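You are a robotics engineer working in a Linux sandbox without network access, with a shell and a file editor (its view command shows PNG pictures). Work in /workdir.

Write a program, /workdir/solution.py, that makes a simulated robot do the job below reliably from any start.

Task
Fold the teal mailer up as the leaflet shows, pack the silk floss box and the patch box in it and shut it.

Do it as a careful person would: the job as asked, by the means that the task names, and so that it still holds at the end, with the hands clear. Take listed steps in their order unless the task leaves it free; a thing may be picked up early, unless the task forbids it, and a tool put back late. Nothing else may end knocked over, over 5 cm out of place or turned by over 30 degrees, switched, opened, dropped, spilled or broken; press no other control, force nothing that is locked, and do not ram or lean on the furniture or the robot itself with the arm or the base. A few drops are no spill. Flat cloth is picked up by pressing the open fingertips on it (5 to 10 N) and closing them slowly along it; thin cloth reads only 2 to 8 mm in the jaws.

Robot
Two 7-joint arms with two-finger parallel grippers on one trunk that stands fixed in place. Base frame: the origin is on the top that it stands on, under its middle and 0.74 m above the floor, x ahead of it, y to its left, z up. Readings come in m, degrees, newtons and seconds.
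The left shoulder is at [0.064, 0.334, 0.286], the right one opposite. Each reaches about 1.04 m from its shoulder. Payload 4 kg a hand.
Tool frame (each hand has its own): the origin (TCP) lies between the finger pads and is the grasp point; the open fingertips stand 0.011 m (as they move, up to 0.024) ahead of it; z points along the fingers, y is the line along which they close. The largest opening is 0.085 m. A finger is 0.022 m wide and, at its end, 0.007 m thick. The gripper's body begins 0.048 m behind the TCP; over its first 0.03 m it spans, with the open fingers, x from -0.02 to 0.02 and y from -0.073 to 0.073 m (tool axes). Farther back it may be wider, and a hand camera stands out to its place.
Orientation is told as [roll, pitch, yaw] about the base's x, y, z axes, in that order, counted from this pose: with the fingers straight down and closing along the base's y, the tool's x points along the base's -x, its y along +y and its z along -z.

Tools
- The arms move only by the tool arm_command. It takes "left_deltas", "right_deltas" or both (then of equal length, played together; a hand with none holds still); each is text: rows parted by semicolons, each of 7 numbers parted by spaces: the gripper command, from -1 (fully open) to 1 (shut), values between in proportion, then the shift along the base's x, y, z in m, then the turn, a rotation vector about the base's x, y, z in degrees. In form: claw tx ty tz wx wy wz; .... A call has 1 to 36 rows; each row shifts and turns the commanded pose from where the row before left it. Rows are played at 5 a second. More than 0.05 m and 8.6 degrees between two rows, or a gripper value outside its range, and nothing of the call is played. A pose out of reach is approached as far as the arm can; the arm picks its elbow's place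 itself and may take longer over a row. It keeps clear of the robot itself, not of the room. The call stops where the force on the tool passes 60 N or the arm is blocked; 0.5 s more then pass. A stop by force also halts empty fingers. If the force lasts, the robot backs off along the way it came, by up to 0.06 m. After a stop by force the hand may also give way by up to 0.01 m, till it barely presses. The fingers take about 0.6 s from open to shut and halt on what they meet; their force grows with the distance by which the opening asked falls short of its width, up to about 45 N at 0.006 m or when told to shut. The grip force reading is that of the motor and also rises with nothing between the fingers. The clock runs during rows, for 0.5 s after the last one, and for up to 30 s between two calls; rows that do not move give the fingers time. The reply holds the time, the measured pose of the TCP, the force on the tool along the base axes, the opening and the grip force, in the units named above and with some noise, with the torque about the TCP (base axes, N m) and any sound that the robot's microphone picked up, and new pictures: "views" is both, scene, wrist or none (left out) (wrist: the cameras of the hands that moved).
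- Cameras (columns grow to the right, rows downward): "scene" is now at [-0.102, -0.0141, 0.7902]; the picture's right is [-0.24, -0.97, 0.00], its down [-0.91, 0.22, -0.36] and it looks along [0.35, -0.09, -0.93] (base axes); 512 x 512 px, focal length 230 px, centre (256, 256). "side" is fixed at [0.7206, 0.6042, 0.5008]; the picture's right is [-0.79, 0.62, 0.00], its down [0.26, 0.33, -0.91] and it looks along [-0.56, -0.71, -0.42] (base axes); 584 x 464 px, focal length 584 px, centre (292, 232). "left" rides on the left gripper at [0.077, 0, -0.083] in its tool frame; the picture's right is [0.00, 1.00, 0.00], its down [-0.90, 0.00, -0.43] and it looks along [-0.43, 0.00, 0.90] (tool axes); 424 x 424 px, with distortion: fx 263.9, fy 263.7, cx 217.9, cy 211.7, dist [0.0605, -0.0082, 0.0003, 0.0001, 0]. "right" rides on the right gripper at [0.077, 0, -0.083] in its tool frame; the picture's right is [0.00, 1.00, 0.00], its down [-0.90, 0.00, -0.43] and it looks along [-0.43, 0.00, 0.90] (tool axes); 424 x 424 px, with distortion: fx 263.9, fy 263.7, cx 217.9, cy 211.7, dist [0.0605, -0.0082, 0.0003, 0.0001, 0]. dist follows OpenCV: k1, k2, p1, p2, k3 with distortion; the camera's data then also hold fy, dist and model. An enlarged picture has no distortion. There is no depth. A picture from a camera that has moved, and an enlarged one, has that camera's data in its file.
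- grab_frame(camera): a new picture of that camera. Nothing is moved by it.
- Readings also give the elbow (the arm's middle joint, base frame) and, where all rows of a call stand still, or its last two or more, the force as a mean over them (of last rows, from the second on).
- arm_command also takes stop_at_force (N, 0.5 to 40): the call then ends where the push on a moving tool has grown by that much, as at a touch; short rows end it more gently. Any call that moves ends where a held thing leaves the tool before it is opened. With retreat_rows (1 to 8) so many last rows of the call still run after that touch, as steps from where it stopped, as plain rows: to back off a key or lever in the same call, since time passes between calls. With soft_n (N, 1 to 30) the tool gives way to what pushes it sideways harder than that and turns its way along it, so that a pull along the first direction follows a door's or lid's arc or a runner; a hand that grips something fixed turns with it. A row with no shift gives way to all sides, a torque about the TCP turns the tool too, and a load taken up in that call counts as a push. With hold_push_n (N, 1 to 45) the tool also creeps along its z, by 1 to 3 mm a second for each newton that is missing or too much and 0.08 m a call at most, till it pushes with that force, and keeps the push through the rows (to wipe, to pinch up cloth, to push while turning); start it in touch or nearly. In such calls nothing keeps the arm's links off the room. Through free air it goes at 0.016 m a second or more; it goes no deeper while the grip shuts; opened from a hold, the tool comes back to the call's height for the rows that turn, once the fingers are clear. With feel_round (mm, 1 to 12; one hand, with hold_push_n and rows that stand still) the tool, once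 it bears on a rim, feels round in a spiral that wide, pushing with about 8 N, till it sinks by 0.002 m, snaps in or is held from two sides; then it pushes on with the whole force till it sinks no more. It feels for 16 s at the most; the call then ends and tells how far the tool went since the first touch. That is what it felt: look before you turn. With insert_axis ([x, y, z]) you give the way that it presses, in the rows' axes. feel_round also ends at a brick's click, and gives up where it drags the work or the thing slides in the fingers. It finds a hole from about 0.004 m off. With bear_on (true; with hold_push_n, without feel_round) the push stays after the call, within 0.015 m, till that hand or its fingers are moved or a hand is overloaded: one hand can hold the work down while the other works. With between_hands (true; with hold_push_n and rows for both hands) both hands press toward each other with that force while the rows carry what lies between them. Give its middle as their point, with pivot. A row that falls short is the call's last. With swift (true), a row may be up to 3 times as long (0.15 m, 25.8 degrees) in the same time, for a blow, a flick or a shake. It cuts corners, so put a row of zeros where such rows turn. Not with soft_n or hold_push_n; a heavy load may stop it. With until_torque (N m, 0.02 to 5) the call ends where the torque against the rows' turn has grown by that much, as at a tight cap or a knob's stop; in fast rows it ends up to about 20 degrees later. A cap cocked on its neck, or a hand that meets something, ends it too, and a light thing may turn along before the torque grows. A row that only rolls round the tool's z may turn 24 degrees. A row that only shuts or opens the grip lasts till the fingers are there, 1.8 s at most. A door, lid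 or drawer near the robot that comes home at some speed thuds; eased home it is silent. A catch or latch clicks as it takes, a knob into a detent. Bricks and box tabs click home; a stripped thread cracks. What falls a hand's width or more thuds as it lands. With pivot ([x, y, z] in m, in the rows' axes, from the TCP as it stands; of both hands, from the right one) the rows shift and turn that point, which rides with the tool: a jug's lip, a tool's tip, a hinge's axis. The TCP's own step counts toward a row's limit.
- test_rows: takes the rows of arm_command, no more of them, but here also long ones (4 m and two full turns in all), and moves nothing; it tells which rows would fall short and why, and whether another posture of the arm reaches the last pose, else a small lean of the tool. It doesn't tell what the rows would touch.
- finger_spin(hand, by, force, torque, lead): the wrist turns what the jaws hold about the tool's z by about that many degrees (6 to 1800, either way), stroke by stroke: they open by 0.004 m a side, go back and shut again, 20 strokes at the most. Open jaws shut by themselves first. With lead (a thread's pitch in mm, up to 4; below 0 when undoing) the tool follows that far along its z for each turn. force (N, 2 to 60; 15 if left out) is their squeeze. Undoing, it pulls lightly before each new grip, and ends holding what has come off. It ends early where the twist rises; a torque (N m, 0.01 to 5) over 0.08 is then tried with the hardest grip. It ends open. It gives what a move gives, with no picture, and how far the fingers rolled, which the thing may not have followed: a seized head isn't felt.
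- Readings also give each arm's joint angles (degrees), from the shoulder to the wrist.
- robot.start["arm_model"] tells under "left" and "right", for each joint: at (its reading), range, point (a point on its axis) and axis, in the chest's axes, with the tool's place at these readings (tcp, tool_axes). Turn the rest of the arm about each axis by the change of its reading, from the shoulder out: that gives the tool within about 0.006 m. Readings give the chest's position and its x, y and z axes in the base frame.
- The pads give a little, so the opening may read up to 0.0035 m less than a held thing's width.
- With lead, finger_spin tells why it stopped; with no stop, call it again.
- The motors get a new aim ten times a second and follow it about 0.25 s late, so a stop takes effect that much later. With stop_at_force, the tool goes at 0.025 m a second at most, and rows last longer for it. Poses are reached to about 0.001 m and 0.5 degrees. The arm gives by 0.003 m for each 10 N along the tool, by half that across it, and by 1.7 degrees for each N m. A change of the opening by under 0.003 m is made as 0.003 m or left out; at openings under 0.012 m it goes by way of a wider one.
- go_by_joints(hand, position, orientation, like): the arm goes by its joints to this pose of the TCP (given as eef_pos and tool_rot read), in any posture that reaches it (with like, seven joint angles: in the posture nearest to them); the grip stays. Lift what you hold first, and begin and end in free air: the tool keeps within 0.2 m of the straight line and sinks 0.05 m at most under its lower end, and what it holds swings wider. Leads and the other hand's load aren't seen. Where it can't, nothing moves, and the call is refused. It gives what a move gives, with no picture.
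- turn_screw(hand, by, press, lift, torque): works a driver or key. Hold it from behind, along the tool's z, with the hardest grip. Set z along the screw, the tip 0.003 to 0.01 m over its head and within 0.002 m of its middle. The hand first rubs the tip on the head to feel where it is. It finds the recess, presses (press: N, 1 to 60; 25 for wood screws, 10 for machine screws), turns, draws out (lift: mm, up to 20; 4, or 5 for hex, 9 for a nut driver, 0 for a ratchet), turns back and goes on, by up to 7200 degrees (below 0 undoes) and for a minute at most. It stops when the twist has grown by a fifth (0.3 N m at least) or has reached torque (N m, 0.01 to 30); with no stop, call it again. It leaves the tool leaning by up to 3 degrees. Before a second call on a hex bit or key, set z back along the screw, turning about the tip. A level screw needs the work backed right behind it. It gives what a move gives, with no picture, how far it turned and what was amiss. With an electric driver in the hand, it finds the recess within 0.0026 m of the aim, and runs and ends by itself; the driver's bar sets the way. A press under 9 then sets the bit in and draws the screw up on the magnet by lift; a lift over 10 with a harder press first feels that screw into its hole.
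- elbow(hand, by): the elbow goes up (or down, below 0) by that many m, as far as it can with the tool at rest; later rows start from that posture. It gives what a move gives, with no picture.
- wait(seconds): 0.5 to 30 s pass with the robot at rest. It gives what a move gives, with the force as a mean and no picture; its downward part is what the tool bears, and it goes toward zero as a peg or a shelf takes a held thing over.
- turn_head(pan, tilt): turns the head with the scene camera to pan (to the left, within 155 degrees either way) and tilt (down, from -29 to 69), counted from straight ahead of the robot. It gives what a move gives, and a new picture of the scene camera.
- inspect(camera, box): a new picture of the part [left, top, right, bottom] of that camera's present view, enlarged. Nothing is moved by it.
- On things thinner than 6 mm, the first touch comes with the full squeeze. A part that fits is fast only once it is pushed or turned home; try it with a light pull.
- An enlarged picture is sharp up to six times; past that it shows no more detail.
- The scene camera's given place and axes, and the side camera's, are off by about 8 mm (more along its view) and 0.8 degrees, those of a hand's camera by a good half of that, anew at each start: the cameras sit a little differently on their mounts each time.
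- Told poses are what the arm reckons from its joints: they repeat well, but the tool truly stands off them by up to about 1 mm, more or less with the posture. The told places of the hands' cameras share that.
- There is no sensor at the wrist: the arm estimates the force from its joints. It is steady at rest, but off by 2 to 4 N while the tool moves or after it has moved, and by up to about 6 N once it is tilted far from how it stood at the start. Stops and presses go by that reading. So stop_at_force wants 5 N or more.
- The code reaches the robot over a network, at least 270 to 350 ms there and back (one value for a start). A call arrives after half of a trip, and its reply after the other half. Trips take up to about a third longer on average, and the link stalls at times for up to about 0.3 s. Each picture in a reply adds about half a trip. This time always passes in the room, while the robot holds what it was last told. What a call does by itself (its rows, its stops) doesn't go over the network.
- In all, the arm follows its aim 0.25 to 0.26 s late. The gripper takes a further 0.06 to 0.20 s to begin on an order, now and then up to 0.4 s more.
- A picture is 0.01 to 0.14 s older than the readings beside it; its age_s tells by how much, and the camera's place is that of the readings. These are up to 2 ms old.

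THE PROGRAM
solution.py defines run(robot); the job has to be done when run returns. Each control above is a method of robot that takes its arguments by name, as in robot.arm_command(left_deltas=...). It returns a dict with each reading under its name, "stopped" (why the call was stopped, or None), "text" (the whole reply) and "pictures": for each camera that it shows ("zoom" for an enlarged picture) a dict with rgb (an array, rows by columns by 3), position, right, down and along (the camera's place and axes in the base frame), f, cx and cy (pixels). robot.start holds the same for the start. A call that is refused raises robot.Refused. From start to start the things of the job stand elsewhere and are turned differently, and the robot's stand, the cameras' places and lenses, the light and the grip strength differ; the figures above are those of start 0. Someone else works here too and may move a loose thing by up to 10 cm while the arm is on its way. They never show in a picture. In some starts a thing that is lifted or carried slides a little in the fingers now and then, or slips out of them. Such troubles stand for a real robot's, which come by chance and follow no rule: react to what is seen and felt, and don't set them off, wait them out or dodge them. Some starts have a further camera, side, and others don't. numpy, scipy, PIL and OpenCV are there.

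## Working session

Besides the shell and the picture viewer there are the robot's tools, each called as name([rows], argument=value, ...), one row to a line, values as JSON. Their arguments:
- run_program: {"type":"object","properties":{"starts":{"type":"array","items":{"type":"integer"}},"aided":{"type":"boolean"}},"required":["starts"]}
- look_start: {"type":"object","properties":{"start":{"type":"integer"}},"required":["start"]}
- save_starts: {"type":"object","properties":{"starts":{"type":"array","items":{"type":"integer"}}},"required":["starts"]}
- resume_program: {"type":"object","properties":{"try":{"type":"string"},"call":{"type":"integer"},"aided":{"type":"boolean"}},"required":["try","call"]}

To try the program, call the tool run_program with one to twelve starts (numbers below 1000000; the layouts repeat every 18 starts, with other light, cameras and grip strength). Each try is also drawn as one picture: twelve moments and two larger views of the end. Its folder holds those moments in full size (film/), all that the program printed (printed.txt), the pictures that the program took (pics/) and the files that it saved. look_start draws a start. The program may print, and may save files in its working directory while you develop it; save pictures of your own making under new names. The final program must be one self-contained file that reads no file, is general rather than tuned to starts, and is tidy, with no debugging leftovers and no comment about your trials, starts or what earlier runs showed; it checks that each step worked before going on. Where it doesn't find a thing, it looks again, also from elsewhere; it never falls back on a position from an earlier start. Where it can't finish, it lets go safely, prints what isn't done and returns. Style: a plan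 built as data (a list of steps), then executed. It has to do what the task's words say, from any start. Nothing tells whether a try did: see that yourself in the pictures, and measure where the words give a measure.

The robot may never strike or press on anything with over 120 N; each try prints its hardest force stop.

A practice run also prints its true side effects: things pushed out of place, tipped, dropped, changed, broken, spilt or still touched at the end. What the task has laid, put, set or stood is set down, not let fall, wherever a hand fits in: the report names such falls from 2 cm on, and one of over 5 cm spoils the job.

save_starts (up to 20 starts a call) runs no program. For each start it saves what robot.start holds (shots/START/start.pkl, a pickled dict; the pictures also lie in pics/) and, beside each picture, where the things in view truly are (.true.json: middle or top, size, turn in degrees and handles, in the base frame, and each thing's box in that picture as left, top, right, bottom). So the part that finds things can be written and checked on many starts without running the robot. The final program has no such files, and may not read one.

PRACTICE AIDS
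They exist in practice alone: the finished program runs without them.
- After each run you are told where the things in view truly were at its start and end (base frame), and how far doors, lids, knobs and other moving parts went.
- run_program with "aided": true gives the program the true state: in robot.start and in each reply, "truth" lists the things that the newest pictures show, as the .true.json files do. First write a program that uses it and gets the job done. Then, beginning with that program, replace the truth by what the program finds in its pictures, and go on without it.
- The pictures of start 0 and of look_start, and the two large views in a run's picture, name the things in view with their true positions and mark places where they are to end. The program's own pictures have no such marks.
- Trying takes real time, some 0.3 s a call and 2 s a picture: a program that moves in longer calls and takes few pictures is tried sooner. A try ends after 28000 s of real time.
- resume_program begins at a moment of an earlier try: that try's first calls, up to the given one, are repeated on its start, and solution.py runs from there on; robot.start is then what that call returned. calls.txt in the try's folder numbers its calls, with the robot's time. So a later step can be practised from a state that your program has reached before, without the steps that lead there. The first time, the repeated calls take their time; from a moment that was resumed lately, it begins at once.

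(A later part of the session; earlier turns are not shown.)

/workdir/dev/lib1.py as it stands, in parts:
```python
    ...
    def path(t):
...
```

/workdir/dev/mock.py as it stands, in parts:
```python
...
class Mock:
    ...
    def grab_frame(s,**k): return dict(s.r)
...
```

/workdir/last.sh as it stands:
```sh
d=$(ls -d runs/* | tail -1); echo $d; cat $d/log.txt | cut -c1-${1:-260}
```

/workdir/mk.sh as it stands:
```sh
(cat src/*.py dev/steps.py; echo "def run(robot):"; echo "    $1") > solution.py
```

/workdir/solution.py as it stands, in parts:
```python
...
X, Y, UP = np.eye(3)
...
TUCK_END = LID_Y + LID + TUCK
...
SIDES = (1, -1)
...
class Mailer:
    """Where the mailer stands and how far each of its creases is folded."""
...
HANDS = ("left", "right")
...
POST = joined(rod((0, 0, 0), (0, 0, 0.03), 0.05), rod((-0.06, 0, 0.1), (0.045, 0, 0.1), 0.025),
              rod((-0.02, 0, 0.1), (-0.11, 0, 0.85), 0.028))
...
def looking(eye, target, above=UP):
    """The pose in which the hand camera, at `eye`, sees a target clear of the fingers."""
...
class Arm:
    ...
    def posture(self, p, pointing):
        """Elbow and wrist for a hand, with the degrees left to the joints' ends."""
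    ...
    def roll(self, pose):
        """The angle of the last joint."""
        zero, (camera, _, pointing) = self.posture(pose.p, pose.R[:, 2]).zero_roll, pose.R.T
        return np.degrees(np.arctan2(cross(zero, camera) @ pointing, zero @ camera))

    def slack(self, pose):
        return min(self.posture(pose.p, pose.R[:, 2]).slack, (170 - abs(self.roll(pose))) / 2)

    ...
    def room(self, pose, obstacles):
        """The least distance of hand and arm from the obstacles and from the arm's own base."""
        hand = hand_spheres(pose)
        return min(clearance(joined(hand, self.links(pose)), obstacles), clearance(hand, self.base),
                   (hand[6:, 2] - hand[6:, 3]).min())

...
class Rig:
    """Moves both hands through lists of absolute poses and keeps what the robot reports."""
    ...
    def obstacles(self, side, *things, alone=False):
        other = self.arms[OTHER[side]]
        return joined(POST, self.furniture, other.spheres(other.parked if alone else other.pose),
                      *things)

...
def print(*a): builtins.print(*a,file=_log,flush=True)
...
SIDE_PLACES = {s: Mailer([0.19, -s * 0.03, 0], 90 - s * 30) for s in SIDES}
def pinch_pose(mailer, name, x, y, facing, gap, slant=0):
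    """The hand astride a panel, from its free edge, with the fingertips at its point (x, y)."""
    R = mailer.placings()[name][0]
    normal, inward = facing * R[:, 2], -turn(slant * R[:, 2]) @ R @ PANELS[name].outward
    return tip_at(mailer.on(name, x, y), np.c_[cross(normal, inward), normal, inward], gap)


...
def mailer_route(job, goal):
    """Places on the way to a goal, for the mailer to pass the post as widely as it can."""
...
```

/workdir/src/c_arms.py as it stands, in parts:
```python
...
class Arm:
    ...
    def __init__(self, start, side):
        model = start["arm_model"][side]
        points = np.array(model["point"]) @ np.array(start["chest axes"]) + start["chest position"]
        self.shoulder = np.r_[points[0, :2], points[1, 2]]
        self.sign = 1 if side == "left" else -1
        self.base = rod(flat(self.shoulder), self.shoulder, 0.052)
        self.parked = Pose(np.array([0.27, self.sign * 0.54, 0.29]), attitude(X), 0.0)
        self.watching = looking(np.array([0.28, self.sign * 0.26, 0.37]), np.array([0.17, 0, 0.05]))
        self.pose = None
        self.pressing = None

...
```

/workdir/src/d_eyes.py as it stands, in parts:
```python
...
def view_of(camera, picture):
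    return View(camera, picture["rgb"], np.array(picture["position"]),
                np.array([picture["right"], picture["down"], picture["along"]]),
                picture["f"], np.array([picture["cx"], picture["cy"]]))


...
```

```bash
cd /workdir; cat src/f_carry.py src/g_front.py src/h_side.py dev/steps.py; cat dev/mock.py; cat show.py
```

```text
# ---------------------------------------------------------------- drawing the mailer by its lid

SIDE_PLACES = {s: Mailer([0.19, -s * 0.03, 0], 90 - s * 30) for s in SIDES}


def pinch_pose(mailer, name, x, y, facing, gap, slant=0):
    """The hand astride a panel, from its free edge, with the fingertips at its point (x, y)."""
    R = mailer.placings()[name][0]
    normal, inward = facing * R[:, 2], -turn(slant * R[:, 2]) @ R @ PANELS[name].outward
    return tip_at(mailer.on(name, x, y), np.c_[cross(normal, inward), normal, inward], gap)


def mailer_room(job, mailer):
    """How well the mailer keeps off the robot and the furniture."""
    rig = job.rig
    reach = max(outline[:, 0].max() for outline in mailer.outlines().values())
    return min(clearance(mailer.spheres(), joined(POST, *(arm.base for arm in rig.arms.values()))),
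               0.385 - reach)


def mailer_route(job, goal):
    """Places on the way to a goal, for the mailer to pass the post as widely as it can."""
    mailer, spin = job.mailer, wrap(goal.yaw - job.mailer.yaw)
    way = goal.middle - mailer.middle
    shares = np.linspace(0, 1, int(max(abs(spin) / 8, norm(way) / 0.02)) + 3)
    routes = [[mailer.moved(mailer.middle + k ** delay * way + bulge * sin(180 * k) * X,
                            mailer.yaw + k * spin)
               .folded({"back": np.interp(k, (0, 1), (mailer.folds["back"], 93))}) for k in shares]
              for delay in (1, 2, 4) for bulge in (0, 0.02, -0.02)]
    return max(routes, key=lambda route: min(0.015, *(mailer_room(job, m) for m in route[1:-1])))


def draw_to(job, goal):
    """Take the standing lid by its tuck flap and slide the mailer to a place."""
    rig, route = job.rig, mailer_route(job, goal)
    busy = sorted(HANDS, key=lambda side: norm(rig.arms[side].pose.p - job.mailer.middle))
    for side, facing in itertools.product(busy, SIDES):
        path = [pinch_pose(mailer, "tuck", 0, TUCK_END - 0.025, facing, 0) for mailer in route]
        before, after = (pinch_pose(mailer, "tuck", 0, TUCK_END - 0.025, facing, 0.05)
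                         for mailer in (route[0], route[-1]))
        above = backed_off(before, 0.05)
        if can_follow(rig, side, [above] + path):
            print('draw',side,round(min(mailer_room(job,m) for m in route),3)) #DBG
            rig.make_room(side, path, job.things())
            rig.go(side, above, job.things())
            rig.move(side, [before, path[0], path[0], path[0]])
            rig.move(side, path, 0.015)
            rig.withdraw(side, after.p - path[-1].p, after.gap)
            rig.withdraw(side, -0.05 * after.R[:, 2])
            job.mailer = route[-1]
            return
    raise Failure("no hand can draw the mailer to its place")


def right_front_wall(job):
    """Pinching the front wall in an upright hand stands it up straight."""
    rig, mailer = job.rig, job.mailer
    leaning = mailer.on("front", 0, -HALF_WIDTH - 0.04)
    for side, facing in itertools.product(HANDS, SIDES):
        R = attitude(facing * mailer.x, 4 * mailer.y)
        around = tip_at(flat(leaning) + 0.022 * UP, R, 0.045)
        shut = tip_at(mailer.at(0, -HALF_WIDTH, 0.02), R)
        above = shifted(around, 0.06 * UP)
        if rig.fits(side, [above, around, shut], alone=True):
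            rig.go(side, above, job.things())
            rig.move(side, [around])
            rig.move(side, [shut] * 4)
            dbg(job,'pinched',side) #DBG
            rig.withdraw(side, LEVEL, 0.035)
            rig.withdraw(side, 0.06 * UP)
            job.expect({"front": 88})
            return
    raise Failure("no hand can reach the front wall")


# ---------------------------------------------------------------- the front wall and the ears

def front_flap(mailer, x):
    return Flap(mailer.at(x, -HALF_WIDTH), -mailer.y, 0.056)


def lift_front_wall(job, s):
    mailer, x = job.mailer, s * 0.035
    flick(job, "front", front_flap(mailer, x),
          [mailer.at(x + dx, y, CARD) for dx in (0, 0.012, -0.012) for y in (0.0, 0.015)])


def crease_front_wall(job):
    mailer = job.mailer
    crease_wall(job, "front",
                ((sweep_path(flap, mailer.folds["front"], aside, 30),
                  [mailer.at(s * (0.035 + apart), y, CARD) for y in (0.018, 0.026)])
                 for apart in (0.03, 0.05, 0.07, 0.09) for s in SIDES
                 for flap in [front_flap(mailer, s * 0.035)] for aside in asides(flap)[:3]),
                [mailer.folded({"front": angle}) for angle in (60, 90, 120, 150)])


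def finger_points(R, gap=0.0, fingers=SIDES):
    """Points along the edges of the fingers, from the point between their tips."""
    backs = np.arange(0, 0.05, 0.004)
    thick = np.interp(backs, (0, 0.017, 0.03, 0.05), (PAD_THICKNESS, 0.007, 0.014, 0.031))
    return np.array([R @ [i * PAD_WIDTH / 2, j * (gap / 2 + out), -back] for i in SIDES
                     for j in fingers for back, out in [(0, 0), *zip(backs, thick)]])


def ear_path(mailer, name, first, last):
    """The shut fingertips push an ear round, till it nearly lies against its wall.

    On the way the hand's attitude goes from `first` to `last`."""
    wall_side, s = 1 if name[0] == "back ear" else -1, name[1]
    path = []
    for t in np.linspace(mailer.folds[name], 170, 15):
        R = turn(turn_between(first, last) * np.clip(t / 110, 0, 1)) @ first
        fingers = finger_points(R) + 0.014 * R[:, 2]
        now = mailer.folded({name: t})
        _, upward, inward = now.placings()[name][0].T
        lead = (fingers[fingers @ upward * wall_side < 0.013] @ inward).max()
        touch = now.on(name, s * (EAR_X + 0.03), wall_side * (HALF_WIDTH + 0.03), -CARD / 2)
        path.append(tip_at(touch - lead * inward + 0.014 * R[:, 2], R))
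    behind = shifted(path[0], 0.008 * wall_side * mailer.y)
    return [shifted(behind, 0.03 * s * mailer.x + 0.05 * UP),
            shifted(behind, 0.03 * s * mailer.x), behind] + path


def fold_ear(job, name):
    mailer, s = job.mailer, name[1]
    spots = [mailer.at(-s * x, y, CARD) for x in (0.045, 0.06) for y in (0, -0.015)]

    def toward(slant):
        return s * cos(slant) * mailer.x - sin(slant) * mailer.y

    if name[0] == "front ear":
        turns = [[attitude(toward(camera), amount * toward(60))] * 2
                 for amount in (0, 12) for camera in (0, 90)]
    else:
        turns = [(attitude(toward(10), 45 * toward(slant)), attitude(toward(80), 22 * toward(70)))
                 for slant in (30, 42, 54)]
    options = ((ear_path(mailer, name, first, last), spots) for first, last in turns)
    with holding(job, options, [mailer]) as (side, path):
        job.rig.move(side, path[:10], 0.015)
        job.rig.move(side, path[10:], 0.008)
        dbg(job,'peak',side) #DBG
        job.rig.move(side, path[-2:8:-1], 0.015)
        job.rig.withdraw(side, 0.01 * s * mailer.x + 0.06 * UP)
        wall = PANELS[name].parent
        job.expect({name: 86, wall: min(mailer.folds[wall], 75)})


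# ---------------------------------------------------------------- the side walls

def lift_inner_wall(job, s):
    mailer, y = job.mailer, -0.022
    flick(job, ("inner", s),
          Flap(mailer.at(s * (INNER_X - TOP / 2), y), s * mailer.x, INNER + TOP / 2),
          [mailer.at(s * x, y, CARD) for x in (0.12, 0.11, 0.10)])


def rolling_pose(mailer, s, outer, top, inner, along, lean, gap, aside):
    """The finger nearer the middle bears on the inner wall, so far along it from its crease."""
    now = mailer.folded({("outer", s): outer, ("top", s): top, ("inner", s): inner})
    R = turn(cross(UP, s * mailer.x) * lean) @ attitude(-mailer.y, aside)
    outward, _, inward = (now.placings()["inner", s][0] * [s, 1, 1]).T
    finger = -np.sign(R[:, 1] @ mailer.x * s)
    middle = finger * (gap + PAD_THICKNESS) / 2
    points = finger_points(R, gap, [finger]) - middle * R[:, 1]
    lead = (points[points @ outward < INNER - along + 0.002] @ inward).max()
    touch = now.on(("inner", s), s * (INNER_X + along), 0, -CARD / 2)
    return tip_at(touch - lead * inward, R, gap, y=middle)


def roll_over_path(mailer, s, aside):
    bent = mailer.folds["inner", s]
    stages = ((0, 0, bent, 0.040, 30, 0), (10, 3, bent + 6, 0.036, 30, 0),
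              (25, 6, bent + 13, 0.036, 30, 0), (40, 9, 40, 0.037, 30, 0),
              (58, 10, 42, 0.038, 30, 0), (78, 10, 42, 0.039, 25, 0),
              (58, 5, 30, 0.039, 30, 0), (32, 0, 15, 0.036, 33, 0), (30, 0, 15, 0.013, 35, 0),
              (55, 3, 26, 0.012, 25, 0), (75, 4, 28, 0.012, 12, 0), (92, 5, 30, 0.012, 5, 0),
              (93, 20, 40, 0.011, 5, 0.015), (93, 40, 43, 0.010, 0, 0.024),
              (92, 60, 45, 0.009, 0, 0.024), (91, 80, 47, 0.008, 0, 0.024),
              (91, 100, 50, 0.008, 0, 0.024))
    path = [above_table(rolling_pose(mailer, s, *stage, aside)) for stage in stages]
    return [shifted(path[0], 0.025 * s * mailer.x + up * UP) for up in (0.04, 0)] + path


def roll_side_wall(job, s):
    """Raise a side wall, roll the inner wall over the ears and push its tab into the floor."""
    rig, mailer = job.rig, job.mailer
    spots = [mailer.at(-s * x, y, CARD) for x in (0.055, 0.045) for y in (0, -0.015)]
    options = ((roll_over_path(mailer, s, -aside * mailer.y), spots) for aside in (0, 10, 20))
    with holding(job, options, [mailer]) as (side, path):
        def astride(x, z, gap):
            return standing(mailer.at(s * x, 0, z), path[-1].R, gap)

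        rig.move(side, path[:12], 0.012)
        dbg(job,'raised',side) #DBG
        for pose in path[12:]:
            rig.move(side, [pose], 0.008)
            dbg(job,'roll',side) #DBG
        for place in ((0.072, 0.035, 0.03), (0.072, 0.016, 0.03), (0.076, 0.016, 0.022),
                      (0.079, 0.016, 0.016), (0.081, 0.008, 0.0125), (0.086, 0.006, 0.0125)):
            rig.move(side, [astride(*place)] * 2, 0.003)
            dbg(job,'close %s'%(place,),side) #DBG
        rig.withdraw(side, LEVEL, 0.03)
        rig.withdraw(side, 0.07 * UP)
        dbg(job,'open',side) #DBG
        rig.move(side, [astride(0.079, 0.075, 0)] * 2)
        rig.move(side, [astride(0.079, 0.050, 0)] * 2, 0.004)
        dbg(job,'pressed',side) #DBG
        rig.withdraw(side, 0.04 * UP)
        job.expect({(name, s): 90 for name in ("outer", "top", "inner", "front ear", "back ear")})


def all_steps(s):
    P=partial
    return [('slide',lambda job: slide_blank(job,[BLANK_PLACES[s]],back_wall_has_room)),('tuck',lift_tuck),('swing',swing_lid_up),('back',crease_back_wall),
     ('draw1',P(draw_to,goal=SIDE_PLACES[s])),('flick front',P(lift_front_wall,s=s)),('front',crease_front_wall),
     ('be1',P(fold_ear,name=('back ear',s))),('fe1',P(fold_ear,name=('front ear',s))),('draw2',P(draw_to,goal=SIDE_PLACES[-s])),
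     ('be2',P(fold_ear,name=('back ear',-s))),('fe2',P(fold_ear,name=('front ear',-s))),('right front',right_front_wall),('right back',P(draw_to,goal=SIDE_PLACES[-s])),
     ('inner2',P(lift_inner_wall,s=-s)),('roll2',P(roll_side_wall,s=-s)),('draw3',P(draw_to,goal=SIDE_PLACES[s])),
     ('inner1',P(lift_inner_wall,s=s)),('roll1',P(roll_side_wall,s=s))]+more_steps(s)
def more_steps(s): return []
def go(robot,first,last=None,s=None,folds=None):
    job=Job(robot)
    if folds: job.expect(folds)
    m=job.look()
    if s is None: s=min(SIDES,key=lambda s:distance_left(complex(*m.at(*BALANCE)[:2]),m.yaw,BLANK_PLACES[s]))
    steps=all_steps(s); names=[n for n,_ in steps]
    for name,f in steps[names.index(first):names.index(last)+1 if last else None]:
        print('==',name,job.robot.n); f(job); job.look(); dbg(job,'done')
import pickle,glob,json,numpy as np
from scipy.spatial.transform import Rotation as Rot
class Mock:
    class Refused(Exception): pass
    def __init__(s,n):
        s.start=pickle.load(open(f'/workdir/shots/{n}/start.pkl','rb')); T={}
        for f in glob.glob(f'/workdir/shots/{n}/pics/*.true.json'):
            for t in json.load(open(f))['things']: T[t['name']]=t
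        s.start['truth']=list(T.values()); s.r=dict(s.start); s.r['text']=''; s.r['truth']=[]; s.hook=None
    def arm_command(s,views=None,**k):
        for h in('left','right'):
            if h+'_deltas' not in k: continue
            a=np.array([[float(v) for v in r.split()] for r in k[h+'_deltas'].split(';')])
            assert len(a)<=36 and np.linalg.norm(a[:,1:4],axis=1).max()<=0.05 and np.linalg.norm(a[:,4:],axis=1).max()<=8.6 and abs(a[:,0]).max()<=1
            for r in a:
                s.r[h+'_eef_pos']=s.r[h+'_eef_pos']+r[1:4]; s.r[h+'_finger_gap']=(1-r[0])*0.0425
                s.r[h+'_tool_rot']=(Rot.from_rotvec(r[4:],degrees=True)*Rot.from_euler('xyz',s.r[h+'_tool_rot'],degrees=True)).as_euler('xyz',degrees=True)
                if s.hook: s.hook(h)
            s.r['time']+=0.2*len(a)+0.85
        return dict(s.r)
    def inspect(s,**k): return dict(s.r)
    def grab_frame(s,**k): return dict(s.r)
def audit(job,m,G):
    rig=job.rig; worst={'slack':(99,),'room':(99,)}
    def pose(h): return G['Pose'](np.array(m.r[h+'_eef_pos']),Rot.from_euler('xyz',m.r[h+'_tool_rot'],degrees=True).as_matrix()@G['POINTING_DOWN'],m.r[h+'_finger_gap'])
    def hook(h):
        a=rig.arms[h]; p=pose(h); j=list(m.r[h+'_joint angles']); j[6]=a.sign*a.roll(p); m.r[h+'_joint angles']=j
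        worst['slack']=min(worst['slack'],(round(a.slack(p),1),h,job.robot.n,tuple(p.p.round(3).tolist())))
        worst['room']=min(worst['room'],(round(float(a.room(p,rig.obstacles(h))),3),h,job.robot.n,tuple(p.p.round(3).tolist())))
    m.hook=hook
    def report():
        r=str(worst).replace('np.float64',''); worst.update(slack=(99,),room=(99,)); return r
    return report
import cv2,numpy as np,glob,sys
# usage: show.py [run] pattern  cols size [indices]
a=sys.argv[1:]
run=sorted(glob.glob('runs/*'))[-1] if a[0]=='-' else glob.glob('runs/%s*'%a[0])[0]
fs=sorted(glob.glob(run+'/'+a[1])); cols=int(a[2]); S=int(a[3])
if len(a)>4: fs=eval('fs[%s]'%a[4]) if ':' in a[4] else [fs[int(i)] for i in a[4].split(',')]
ims=[]
for f in fs:
    im=cv2.imread(f); h,w=im.shape[:2]
    if not ims: H=int(S*h/w)
    im=cv2.resize(im,(S,H),interpolation=cv2.INTER_AREA if S<w else cv2.INTER_CUBIC)
    im=(255*(im/255.)**0.75).astype(np.uint8)
    cv2.putText(im,f.split('/')[-1][:-4],(4,14),0,0.5,(0,255,255),1); ims.append(im)
while len(ims)%cols: ims.append(ims[0]*0)
cv2.imwrite('v/a.png',np.vstack([np.hstack(ims[i:i+cols]) for i in range(0,len(ims),cols)]))
print(len(fs))
```

```bash
cd /workdir; sh mk.sh "go(robot,'slide')"; cat > dev/w.py <<'E'
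import sys; sys.path.insert(0,'.'); sys.path.insert(0,'dev')
from solution import *
import builtins; print=builtins.print
from mock import Mock
m=Mock(9); rig=Rig(m)
for side in HANDS:
    a=rig.arms[side]
    for eye in [(0.28,0.26,0.37),(0.33,0.22,0.37),(0.2,0.2,0.35),(0.3,0.2,0.33)]:
        for name,ab in dict(up=UP,x=X,mx=-X,y=a.sign*Y,xy=X+a.sign*Y,xmy=X-a.sign*Y).items():
            p=looking(np.array(eye)*[1,a.sign,1],np.array([0.17,0,0.05]),ab)
            if side=='left': print(side,eye,name,p.p.round(2),p.R[:,2].round(2),'roll %.0f slack %.0f room %.3f'%(a.roll(p),a.slack(p),a.room(p,POST)), a.posture(p.p,p.R[:,2]).wrist.round(2))
E
python3 dev/w.py
```

```text
left (0.28, 0.26, 0.37) up [0.27 0.24 0.26] [-0.31 -0.74 -0.6 ] roll 154 slack 8 room 0.121 [0.37 0.47 0.44]
left (0.28, 0.26, 0.37) x [0.2  0.21 0.31] [-0.05 -0.63 -0.78] roll 36 slack 13 room 0.083 [0.21 0.41 0.55]
left (0.28, 0.26, 0.37) mx [0.31 0.19 0.29] [-0.45 -0.56 -0.69] roll -155 slack 8 room 0.171 [0.45 0.37 0.5 ]
left (0.28, 0.26, 0.37) y [0.27 0.15 0.33] [-0.29 -0.43 -0.85] roll -96 slack 32 room 0.171 [0.36 0.29 0.59]
left (0.28, 0.26, 0.37) xy [0.21 0.18 0.33] [-0.11 -0.51 -0.85] roll -32 slack 20 room 0.110 [0.25 0.33 0.6 ]
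left (0.28, 0.26, 0.37) xmy [0.21 0.23 0.29] [-0.09 -0.72 -0.69] roll 84 slack 11 room 0.062 [0.24 0.46 0.5 ]
left (0.33, 0.22, 0.37) up [0.32 0.2  0.26] [-0.47 -0.64 -0.61] roll 150 slack 10 room 0.189 [0.46 0.4  0.45]
left (0.33, 0.22, 0.37) x [0.24 0.18 0.31] [-0.18 -0.56 -0.81] roll 19 slack 23 room 0.141 [0.3  0.35 0.57]
left (0.33, 0.22, 0.37) mx [0.35 0.16 0.28] [-0.56 -0.47 -0.68] roll -165 slack 3 room 0.229 [0.52 0.3  0.49]
left (0.33, 0.22, 0.37) y [0.31 0.12 0.32] [-0.42 -0.34 -0.84] roll -106 slack 27 room 0.229 [0.44 0.22 0.58]
left (0.33, 0.22, 0.37) xy [0.26 0.14 0.33] [-0.25 -0.41 -0.88] roll -49 slack 34 room 0.174 [0.33 0.27 0.6 ]
left (0.33, 0.22, 0.37) xmy [0.25 0.21 0.29] [-0.22 -0.65 -0.73] roll 69 slack 20 room 0.121 [0.32 0.41 0.52]
left (0.2, 0.2, 0.35) up [0.2  0.19 0.24] [-0.11 -0.71 -0.69] roll 149 slack 2 room 0.054 [0.23 0.41 0.45]
left (0.2, 0.2, 0.35) x [0.13 0.15 0.27] [ 0.13 -0.55 -0.83] roll -6 slack -25 room 0.049 [0.1  0.32 0.53]
left (0.2, 0.2, 0.35) mx [0.25 0.14 0.27] [-0.29 -0.53 -0.8 ] roll -162 slack 4 room 0.124 [0.34 0.31 0.51]
left (0.2, 0.2, 0.35) y [0.2 0.1 0.3] [-0.09 -0.37 -0.93] roll -118 slack 22 room 0.124 [0.22 0.21 0.59]
left (0.2, 0.2, 0.35) xy [0.15 0.12 0.29] [ 0.07 -0.43 -0.9 ] roll -85 slack -5 room 0.100 [0.13 0.25 0.57]
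left (0.2, 0.2, 0.35) xmy [0.15 0.18 0.25] [ 0.08 -0.66 -0.75] roll 90 slack -12 room 0.009 [0.12 0.38 0.48]
left (0.3, 0.2, 0.33) up [0.29 0.18 0.22] [-0.43 -0.66 -0.61] roll 154 slack 8 room 0.162 [0.42 0.39 0.41]
left (0.3, 0.2, 0.33) x [0.21 0.16 0.27] [-0.15 -0.57 -0.8 ] roll 22 slack 12 room 0.108 [0.26 0.34 0.52]
left (0.3, 0.2, 0.33) mx [0.32 0.14 0.24] [-0.54 -0.49 -0.68] roll -161 slack 4 room 0.201 [0.49 0.29 0.45]
left (0.3, 0.2, 0.33) y [0.28 0.1  0.28] [-0.39 -0.36 -0.85] roll -104 slack 33 room 0.201 [0.4  0.21 0.55]
left (0.3, 0.2, 0.33) xy [0.23 0.12 0.29] [-0.22 -0.43 -0.87] roll -48 slack 24 room 0.149 [0.3  0.25 0.56]
left (0.3, 0.2, 0.33) xmy [0.22 0.18 0.25] [-0.19 -0.66 -0.72] roll 75 slack 9 room 0.085 [0.28 0.39 0.47]
```

```bash
cd /workdir; python3 - <<'E'
import re
s=open('src/c_arms.py').read()
s=s.replace("""        self.watching = looking(np.array([0.28, self.sign * 0.26, 0.37]), np.array([0.17, 0, 0.05]))
""","""        self.watching = looking(np.array([0.34, self.sign * 0.27, 0.35]), np.array([0.17, 0, 0.05]),
                                X + self.sign * Y)
""")
open('src/c_arms.py','w').write(s)
E
sh mk.sh "go(robot,'slide',s=-1)"
```

```text
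(no output)
```

run_program(starts=[9], aided=true)

```text
start 9: the program crashed; ended at 183 s after 80 calls; force stops 0; side effects: none; picture: runs/057_start9/film.png
truly, at the start (base frame, m): teal mailer middle [0.107, 0.148, 0.002], turned -175.0 degrees; silk floss box middle [0.166, -0.272, 0.008], turned -117.0 degrees; teal mailer inside top [0.107, 0.144, 0.003], turned -175.0 degrees; patch box middle [0.184, 0.39, 0.008], turned -107.0 degrees; teal mailer left inner wall middle [0.281, 0.162, 0.002], turned to -0.0 degrees (shut 90.0, open 0.0); teal mailer left wall top middle [0.25, 0.159, 0.002], turned to -0.0 degrees (shut 90.0, open 0.0); teal mailer left back ear middle [0.213, 0.082, 0.002], turned to 0.0 degrees (shut 90.0, open 0.0); teal mailer left outer wall middle [0.219, 0.157, 0.002], turned to -0.0 degrees (shut 90.0, open 0.0); teal mailer left lid wing middle [0.211, 0.006, 0.002], turned to 0.0 degrees (shut 90.0, open 0.0); teal mailer left front ear middle [0.201, 0.23, 0.002], turned to -0.0 degrees (shut 90.0, open 0.0); teal mailer back wall middle [0.113, 0.072, 0.002], turned to -0.0 degrees (shut 90.0, open 0.0)
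truly, at the end (base frame, m): teal mailer middle [0.169, 0.131, 0.002], turned -145.0 degrees; silk floss box middle [0.166, -0.272, 0.008], turned -117.0 degrees; teal mailer inside top [0.171, 0.128, 0.003], turned -145.0 degrees; patch box middle [0.184, 0.39, 0.008], turned -107.0 degrees; teal mailer tuck flap middle [0.193, 0.096, 0.173], turned to 25.4 degrees (shut 90.0, open 0.0); teal mailer left lid wing middle [0.274, 0.142, 0.104], turned to 0.5 degrees (shut 90.0, open 0.0); teal mailer lid middle [0.198, 0.089, 0.104], turned to 1.1 degrees (shut 90.0, open 0.0); teal mailer left back ear middle [0.281, 0.145, 0.028], turned to -11.0 degrees (shut 90.0, open 0.0); teal mailer right lid wing middle [0.122, 0.036, 0.104], turned to 0.3 degrees (shut 90.0, open 0.0); teal mailer back wall middle [0.197, 0.091, 0.03], turned to 87.3 degrees (shut 90.0, open 0.0); teal mailer left outer wall middle [0.261, 0.195, 0.002], turned to -0.0 degrees (shut 90.0, open 0.0); teal mailer left wall top middle [0.287, 0.213, 0.002], turned to 1.3 degrees (shut 90.0, open 0.0); teal mailer left inner wall middle [0.312, 0.231, 0.002], turned to 0.0 degrees (shut 90.0, open 0.0); teal mailer left front ear middle [0.209, 0.249, 0.002], turned to 0.7 degrees (shut 90.0, open 0.0); teal mailer front wall middle [0.126, 0.193, 0.002], turned to 0.1 degrees (shut 90.0, open 0.0); teal mailer right back ear middle [0.117, 0.031, 0.028], turned to -11.0 degrees (shut 90.0, open 0.0)
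truly, parts that move: teal mailer left inner wall turns from 90 (shut) to 0 (open) degrees: -0 at the start, -0 to -0 on the way, 0 at the end; teal mailer left wall top turns from 90 (shut) to 0 (open) degrees: -0 at the start, -0 to 1.4 on the way, 1.3 at the end; teal mailer left back ear turns from 90 (shut) to 0 (open) degrees: 0 at the start, -24.3 to 0.5 on the way, -11 at the end; teal mailer left outer wall turns from 90 (shut) to 0 (open) degrees: -0 at the start, -0.2 to -0 on the way, -0 at the end; teal mailer left lid wing turns from 90 (shut) to 0 (open) degrees: 0 at the start, 0 to 0.5 on the way, 0.5 at the end; teal mailer left front ear turns from 90 (shut) to 0 (open) degrees: -0 at the start, -0 to 0.7 on the way, 0.7 at the end; teal mailer back wall turns from 90 (shut) to 0 (open) degrees: -0 at the start, -0.1 to 146.5 on the way, 87.3 at the end; teal mailer front wall turns from 90 (shut) to 0 (open) degrees: 0 at the start, 0 to 0.2 on the way, 0.1 at the end
Traceback (most recent call last):
  File "solution.py", line 1239, in run
    go(robot,'slide',s=-1)
    ~~^^^^^^^^^^^^^^^^^^^^
  File "solution.py", line 1237, in go
    print('==',name,job.robot.n); f(job); job.look(); dbg(job,'done')
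                                  ~^^^^^
  File "solution.py", line 1060, in draw_to
    raise Failure("no hand can draw the mailer to its place")
<run_path>.Failure: no hand can draw the mailer to its place
```

```bash
cd /workdir; sh last.sh 300
```

```text
runs/057_start9
== slide 6
[9 14s] slide:  | [0.107, 0.148, 0.002] -175  
PUSH left True 0.0 0.055 -0.966 0.259 0.091 0.0 0.0 0.107 0.148 -175.0 0.156 0.139 -175
[18 33s] slide:  | [0.161, 0.134, 0.002] -173  
PUSH right False -0.183 0.0424 -0.058 -0.998 0.12 0.0 0.0 0.161 0.134 -173.0 0.137 0.166 -148
[28 62s] slide:  | [0.124, 0.161, 0.002] -148  
PUSH left True 0.0 0.055 -0.5 0.866 0.091 0.0 0.0 0.124 0.161 -148.0 0.168 0.138 -148
[35 75s] slide:  | [0.175, 0.125, 0.002] -144  
[38 75s] done:  | [0.175, 0.125, 0.002] -144  
== tuck 38
hold left [0.     0.12   0.0055] [-0.18 -0.25 -0.95] [-0.6  0.8 -0.1] work [0.     0.2685 0.03  ] [ 0.  0. -1.]
[44 92s] edge err -0.0011:  | [0.173, 0.127, 0.002] -144  lag [-0.2  8.8  0.7] gap 0.0000 slack 10 room 0.024
[46 97s] worked: tuck=24 | [0.171, 0.129, 0.002] -144  lag [-0.3 -0.   0.5] gap 0.0000 slack 23 room 0.071
[52 106s] done: tuck=24 | [0.172, 0.128, 0.002] -143  
== swing 52
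hold left [-0.12   -0.03    0.0096] [-0.42 -0.39 -0.82] [ 0.7  0.5 -0.6] work [-0.      0.2667  0.0451] [-0.25  0.34 -0.91]
[57 122s] peak: back=128 lid=9 tuck=28 | [0.171, 0.128, 0.002] -144  lag [ 0.3 -0.1  0.3] gap 0.0000 slack 24 room 0.082
[59 126s] worked: back=61 tuck=25 | [0.171, 0.128, 0.002] -144  lag [-1.  -0.5  0.1] gap 0.0000 slack 33 room 0.201
[65 132s] done: back=61 tuck=25 | [0.171, 0.128, 0.002] -144  
== back 65
hold left [-0.12   -0.03    0.0096] [-0.5  -0.28 -0.82] [ 0.7  0.5 -0.6] work [-0.      0.1022  0.0707] [-0.34  0.46 -0.82]
[71 148s] peak: back=143 tuck=26? be+=-10 be-=-10 | [0.169, 0.131, 0.002] -145  lag [-1.   3.1  8.6] gap 0.0000 slack 22 room 0.037
[72 169s] held: back=146 tuck=26? be+=-24 be-=-24 | [0.169, 0.131, 0.002] -145  lag [-0.7  1.2  7.2] gap 0.0000 slack 22 room 0.037
[74 174s] worked: back=87 tuck=25 be+=-11 be-=-11 | [0.169, 0.131, 0.002] -145  lag [-0.3 -0.2  0.5] gap 0.0000 slack 23 room 0.111
[80 181s] done: back=87 tuck=25 be+=-11 be-=-11 | [0.169, 0.131, 0.002] -145  
== draw1 80
```

```bash
cd /workdir; ls old/src1; cat old/src1/f_carry.py | head -70
```

```text
a_head.py
b_model.py
c_arms.py
d_truth.py
e_push.py
e_skill.py
e_wall.py
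f_carry.py
g_front.py
h_side.py
# ---------------------------------------------------------------- drawing the mailer by its lid

TUCK_END = LID_Y + LID + TUCK
SIDE_PLACES = {s: Mailer([0.19, -s * 0.03, 0], 90 - s * 30) for s in SIDES}


def pinch_pose(mailer, name, x, y, facing, gap, slant=0):
    """The hand astride a panel, from its free edge, with the fingertips at its point (x, y)."""
    R = mailer.placings()[name][0]
    normal, inward = facing * R[:, 2], -turn(slant * R[:, 2]) @ R @ PANELS[name].outward
    return tip_at(mailer.on(name, x, y), np.c_[cross(normal, inward), normal, inward], gap)


def mailer_room(job, mailer):
    """How well the mailer keeps off the robot and the furniture."""
    rig = job.rig
    reach = max(outline[:, 0].max() for outline in mailer.outlines().values())
    return min(clearance(mailer.spheres(), joined(POST, *(arm.base for arm in rig.arms.values()))),
               0.385 - reach)


def mailer_route(job, goal):
    """Places on the way to a goal, for the mailer to pass the post as widely as it can."""
    mailer, spin = job.mailer, wrap(goal.yaw - job.mailer.yaw)
    way = goal.middle - mailer.middle
    shares = np.linspace(0, 1, int(max(abs(spin) / 8, norm(way) / 0.02)) + 3)
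    routes = [[mailer.moved(mailer.middle + k ** delay * way + bulge * sin(180 * k) * X,
                            mailer.yaw + k * spin)
               .folded({"back": np.interp(k, (0, 1), (mailer.folds["back"], 97))}) for k in shares]
              for delay in (1, 2, 4) for bulge in (0, 0.02, -0.02)]
    return max(routes, key=lambda route: min(0.015, *(mailer_room(job, m) for m in route[1:-1])))


def draw_to(job, goal):
    """Take the standing lid by its tuck flap and slide the mailer to a place."""
    rig, route = job.rig, mailer_route(job, goal)
    busy = sorted(HANDS, key=lambda side: norm(rig.arms[side].pose.p - job.mailer.middle))
    for side, facing in itertools.product(busy, SIDES):
        path = [pinch_pose(mailer, "tuck", 0, TUCK_END - 0.025, facing, 0) for mailer in route]
        before, after = (pinch_pose(mailer, "tuck", 0, TUCK_END - 0.025, facing, 0.05)
                         for mailer in (route[0], route[-1]))
        above = shifted(before, -0.05 * before.R[:, 2])
        rolls = [rig.arms[side].roll(pose) for pose in path]
        if abs(np.diff(rolls)).max() < 90 and rig.fits(side, [above] + path, alone=True):
            print('draw',side,round(min(mailer_room(job,m) for m in route),3)) #DBG
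            bring(job, {side: above})
            rig.park(OTHER[side], job.things())
            rig.move(side, [before, path[0], path[0], path[0]])
            rig.move(side, path, 0.015)
            rig.withdraw(side, after.p - path[-1].p, after.gap)
            rig.withdraw(side, -0.05 * after.R[:, 2])
            job.mailer = route[-1]
            return
    raise Failure("no hand can draw the mailer to its place")


def right_front_wall(job):
    """Pinching the front wall in an upright hand stands it up straight."""
    rig, mailer = job.rig, job.mailer
    leaning = mailer.on("front", 0, -HALF_WIDTH - 0.04)
    for side, facing in itertools.product(HANDS, SIDES):
        R = attitude(facing * mailer.x, 4 * mailer.y)
        around = tip_at(flat(leaning) + 0.022 * UP, R, 0.045)
        shut = tip_at(mailer.at(0, -HALF_WIDTH, 0.02), R)
        above = shifted(around, 0.06 * UP)
        if rig.fits(side, [above, around, shut], alone=True):
            bring(job, {side: above})
            rig.move(side, [around])
            rig.move(side, [shut] * 4)
            dbg(job,'pinched',side) #DBG
```

```bash
cd /workdir; cat > dev/w.py <<'E'
import sys; sys.path.insert(0,'.'); sys.path.insert(0,'dev')
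from solution import *
import builtins; print=builtins.print
from mock import Mock
class J: pass
m=Mock(9); job=J(); job.rig=rig=Rig(m)
job.mailer=Mailer([0.169,0.131,0],-145,dict(back=87,tuck=25))
route=mailer_route(job,SIDE_PLACES[-1])
for side,facing in itertools.product(HANDS,SIDES):
    a=rig.arms[side]
    path = [pinch_pose(mailer, "tuck", 0, TUCK_END - 0.025, facing, 0) for mailer in route]
    print(side,facing,[int(a.slack(p)) for p in path],[int(a.roll(p)) for p in path],[int(1000*a.room(p,rig.obstacles(side,alone=True))) for p in path])
print([p.p.round(3) for p in path][::3])
E
python3 dev/w.py
```

```text
left 1 [0, 0, 0, -1, 0, 0, 0, -4, 0, 3, 6, 9, 11, 13] [73, 89, 107, 126, 143, 158, 170, -178, -169, -162, -156, -151, -147, -143] [112, 107, 104, 96, 89, 86, 86, 89, 97, 106, 106, 107, 109, 113]
left -1 [0, 0, 0, -1, 0, 0, 1, 2, 5, 8, 11, 15, 20, 25] [-106, -90, -72, -53, -36, -21, -9, 1, 10, 17, 23, 28, 32, 36] [111, 107, 104, 103, 104, 108, 114, 112, 108, 106, 106, 107, 109, 113]
right 1 [21, 24, 27, 30, 28, 28, 27, 27, 28, 29, 30, 32, 33, 35] [-127, -120, -114, -109, -103, -97, -92, -87, -82, -78, -74, -70, -67, -64] [18, 12, 8, 8, 12, 20, 31, 47, 66, 87, 104, 107, 109, 113]
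right -1 [36, 34, 32, 30, 28, 28, 27, 27, 28, 29, 30, 30, 28, 27] [52, 59, 65, 70, 76, 82, 87, 92, 97, 101, 105, 109, 112, 115] [18, 12, 8, 8, 12, 20, 31, 47, 66, 89, 106, 107, 109, 113]
[array([0.19 , 0.101, 0.195]), array([0.164, 0.094, 0.195]), array([0.149, 0.082, 0.194]), array([0.151, 0.063, 0.194]), array([0.168, 0.034, 0.193])]
```

```bash
cd /workdir; python3 - <<'E'
s=open('src/f_carry.py').read()
s=s.replace("""    for side, facing in itertools.product(busy, SIDES):
        path = [pinch_pose(mailer, "tuck", 0, TUCK_END - 0.025, facing, 0) for mailer in route]
        before, after = (pinch_pose(mailer, "tuck", 0, TUCK_END - 0.025, facing, 0.05)
                         for mailer in (route[0], route[-1]))
""","""    for slant, side, facing in itertools.product((0, 12, -12, 24, -24), busy, SIDES):
        grip = partial(pinch_pose, name="tuck", x=0, y=TUCK_END - 0.025, facing=facing, slant=slant)
        path = [grip(mailer, gap=0) for mailer in route]
        before, after = (grip(mailer, gap=0.05) for mailer in (route[0], route[-1]))
""").replace("print('draw',side,","print('draw',side,slant,")
open('src/f_carry.py','w').write(s)
E
sh mk.sh "go(robot,'draw1',s=-1)"
```

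```text
(no output)
```

resume_program(try="057_start9", call=80, aided=true)

```text
start 9: the program crashed; ended at 183 s after 0 calls; force stops 0; side effects: none; picture: runs/058_start9/film.png
truly, at the start (base frame, m): teal mailer middle [0.107, 0.148, 0.002], turned -175.0 degrees; silk floss box middle [0.166, -0.272, 0.008], turned -117.0 degrees; teal mailer inside top [0.107, 0.144, 0.003], turned -175.0 degrees; patch box middle [0.184, 0.39, 0.008], turned -107.0 degrees; teal mailer left inner wall middle [0.281, 0.162, 0.002], turned to -0.0 degrees (shut 90.0, open 0.0); teal mailer left wall top middle [0.25, 0.159, 0.002], turned to -0.0 degrees (shut 90.0, open 0.0); teal mailer left back ear middle [0.213, 0.082, 0.002], turned to 0.0 degrees (shut 90.0, open 0.0); teal mailer left outer wall middle [0.219, 0.157, 0.002], turned to -0.0 degrees (shut 90.0, open 0.0); teal mailer left lid wing middle [0.211, 0.006, 0.002], turned to 0.0 degrees (shut 90.0, open 0.0); teal mailer left front ear middle [0.201, 0.23, 0.002], turned to -0.0 degrees (shut 90.0, open 0.0); teal mailer back wall middle [0.113, 0.072, 0.002], turned to -0.0 degrees (shut 90.0, open 0.0)
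truly, at the end (base frame, m): teal mailer middle [0.169, 0.131, 0.002], turned -145.0 degrees; silk floss box middle [0.166, -0.272, 0.008], turned -117.0 degrees; teal mailer inside top [0.171, 0.128, 0.003], turned -145.0 degrees; patch box middle [0.184, 0.39, 0.008], turned -107.0 degrees; teal mailer tuck flap middle [0.193, 0.096, 0.173], turned to 25.4 degrees (shut 90.0, open 0.0); teal mailer left lid wing middle [0.274, 0.142, 0.104], turned to 0.5 degrees (shut 90.0, open 0.0); teal mailer lid middle [0.198, 0.089, 0.104], turned to 1.1 degrees (shut 90.0, open 0.0); teal mailer left back ear middle [0.281, 0.145, 0.028], turned to -11.0 degrees (shut 90.0, open 0.0); teal mailer right lid wing middle [0.122, 0.036, 0.104], turned to 0.3 degrees (shut 90.0, open 0.0); teal mailer back wall middle [0.197, 0.091, 0.03], turned to 87.3 degrees (shut 90.0, open 0.0); teal mailer left outer wall middle [0.261, 0.195, 0.002], turned to -0.0 degrees (shut 90.0, open 0.0); teal mailer left wall top middle [0.287, 0.213, 0.002], turned to 1.3 degrees (shut 90.0, open 0.0); teal mailer left inner wall middle [0.312, 0.231, 0.002], turned to 0.0 degrees (shut 90.0, open 0.0); teal mailer left front ear middle [0.209, 0.249, 0.002], turned to 0.7 degrees (shut 90.0, open 0.0); teal mailer front wall middle [0.126, 0.193, 0.002], turned to 0.1 degrees (shut 90.0, open 0.0); teal mailer right back ear middle [0.117, 0.031, 0.028], turned to -11.0 degrees (shut 90.0, open 0.0)
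truly, parts that move: teal mailer left inner wall turns from 90 (shut) to 0 (open) degrees: -0 at the start, -0 to -0 on the way, 0 at the end; teal mailer left wall top turns from 90 (shut) to 0 (open) degrees: -0 at the start, -0 to 1.4 on the way, 1.3 at the end; teal mailer left back ear turns from 90 (shut) to 0 (open) degrees: 0 at the start, -24.3 to 0.5 on the way, -11 at the end; teal mailer left outer wall turns from 90 (shut) to 0 (open) degrees: -0 at the start, -0.2 to -0 on the way, -0 at the end; teal mailer left lid wing turns from 90 (shut) to 0 (open) degrees: 0 at the start, 0 to 0.5 on the way, 0.5 at the end; teal mailer left front ear turns from 90 (shut) to 0 (open) degrees: -0 at the start, -0 to 0.7 on the way, 0.7 at the end; teal mailer back wall turns from 90 (shut) to 0 (open) degrees: -0 at the start, -0.1 to 146.5 on the way, 87.3 at the end; teal mailer front wall turns from 90 (shut) to 0 (open) degrees: 0 at the start, 0 to 0.2 on the way, 0.1 at the end
Traceback (most recent call last):
  File "solution.py", line 1239, in run
    go(robot,'draw1',s=-1)
    ~~^^^^^^^^^^^^^^^^^^^^
  File "solution.py", line 1231, in go
    job=Job(robot)
  File "solution.py", line 633, in __init__
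    s.robot=Spy(robot); s.rig=Rig(s.robot); s.boxes={}; s.eyes=Eyes(s.rig); s.k=0
                                                               ~~~~^^^^^^^
  File "solution.py", line 559, in __init__
    self.frames = {side: view_of(side, rig.robot.start["pictures"][side]) for side in HANDS}
                                       ~~~~~~~~~~~~~~~~~~~~~~~~~~~^^^^^^
KeyError: 'left'
```

```bash
cd /workdir; sh last.sh 300
```

```text
runs/058_start9
```

```bash
cd /workdir; python3 - <<'E'
s=open('src/d_eyes.py').read()
s=s.replace("""        self.frames = {side: view_of(side, rig.robot.start["pictures"][side]) for side in HANDS}
""","""        self.frames = {side: view_of(side, rig.robot.grab_frame(camera=side)["pictures"][side])
                       for side in HANDS}
""")
open('src/d_eyes.py','w').write(s)
E
sh mk.sh "go(robot,'draw1',s=-1)"
```

```text
(no output)
```

resume_program(try="057_start9", call=80, aided=true)

```text
start 9: the program crashed; ended at 187 s after 6 calls; force stops 0; side effects: none; picture: runs/059_start9/film.png
truly, at the start (base frame, m): teal mailer middle [0.107, 0.148, 0.002], turned -175.0 degrees; silk floss box middle [0.166, -0.272, 0.008], turned -117.0 degrees; teal mailer inside top [0.107, 0.144, 0.003], turned -175.0 degrees; patch box middle [0.184, 0.39, 0.008], turned -107.0 degrees; teal mailer left inner wall middle [0.281, 0.162, 0.002], turned to -0.0 degrees (shut 90.0, open 0.0); teal mailer left wall top middle [0.25, 0.159, 0.002], turned to -0.0 degrees (shut 90.0, open 0.0); teal mailer left back ear middle [0.213, 0.082, 0.002], turned to 0.0 degrees (shut 90.0, open 0.0); teal mailer left outer wall middle [0.219, 0.157, 0.002], turned to -0.0 degrees (shut 90.0, open 0.0); teal mailer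 left lid wing middle [0.211, 0.006, 0.002], turned to 0.0 degrees (shut 90.0, open 0.0); teal mailer left front ear middle [0.201, 0.23, 0.002], turned to -0.0 degrees (shut 90.0, open 0.0); teal mailer back wall middle [0.113, 0.072, 0.002], turned to -0.0 degrees (shut 90.0, open 0.0)
truly, at the end (base frame, m): teal mailer middle [0.169, 0.131, 0.002], turned -145.0 degrees; silk floss box middle [0.166, -0.272, 0.008], turned -117.0 degrees; teal mailer inside top [0.171, 0.128, 0.003], turned -145.0 degrees; patch box middle [0.184, 0.39, 0.008], turned -107.0 degrees; teal mailer tuck flap middle [0.193, 0.096, 0.173], turned to 25.4 degrees (shut 90.0, open 0.0); teal mailer left lid wing middle [0.274, 0.142, 0.104], turned to 0.5 degrees (shut 90.0, open 0.0); teal mailer lid middle [0.198, 0.089, 0.104], turned to 1.1 degrees (shut 90.0, open 0.0); teal mailer left back ear middle [0.281, 0.145, 0.028], turned to -11.0 degrees (shut 90.0, open 0.0); teal mailer right lid wing middle [0.122, 0.036, 0.104], turned to 0.3 degrees (shut 90.0, open 0.0); teal mailer back wall middle [0.197, 0.091, 0.03], turned to 87.3 degrees (shut 90.0, open 0.0); teal mailer left outer wall middle [0.261, 0.195, 0.002], turned to -0.0 degrees (shut 90.0, open 0.0); teal mailer left wall top middle [0.287, 0.213, 0.002], turned to 1.3 degrees (shut 90.0, open 0.0); teal mailer left inner wall middle [0.312, 0.231, 0.002], turned to 0.0 degrees (shut 90.0, open 0.0); teal mailer left front ear middle [0.209, 0.249, 0.002], turned to 0.7 degrees (shut 90.0, open 0.0); teal mailer front wall middle [0.126, 0.193, 0.002], turned to 0.1 degrees (shut 90.0, open 0.0); teal mailer right back ear middle [0.117, 0.031, 0.028], turned to -11.0 degrees (shut 90.0, open 0.0)
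truly, parts that move: teal mailer left inner wall turns from 90 (shut) to 0 (open) degrees: -0 at the start, -0 to -0 on the way, 0 at the end; teal mailer left wall top turns from 90 (shut) to 0 (open) degrees: -0 at the start, -0 to 1.3 on the way, 1.3 at the end; teal mailer left back ear turns from 90 (shut) to 0 (open) degrees: 0 at the start, -11 to 0 on the way, -11 at the end; teal mailer left outer wall turns from 90 (shut) to 0 (open) degrees: -0 at the start, -0 to -0 on the way, -0 at the end; teal mailer left lid wing turns from 90 (shut) to 0 (open) degrees: 0 at the start, 0 to 0.5 on the way, 0.5 at the end; teal mailer left front ear turns from 90 (shut) to 0 (open) degrees: -0 at the start, -0 to 0.7 on the way, 0.7 at the end; teal mailer back wall turns from 90 (shut) to 0 (open) degrees: -0 at the start, -0 to 87.3 on the way, 87.3 at the end; teal mailer tuck flap turns from 90 (shut) to 0 (open) degrees: 25.4 at the start, 25.4 to 25.4 on the way, 25.4 at the end
Traceback (most recent call last):
  File "solution.py", line 1240, in run
    go(robot,'draw1',s=-1)
    ~~^^^^^^^^^^^^^^^^^^^^
  File "solution.py", line 1238, in go
    print('==',name,job.robot.n); f(job); job.look(); dbg(job,'done')
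                                  ~^^^^^
  File "solution.py", line 1061, in draw_to
    raise Failure("no hand can draw the mailer to its place")
<run_path>.Failure: no hand can draw the mailer to its place
```

```bash
cd /workdir; sh last.sh 300
```

```text
runs/059_start9
== draw1 6
```

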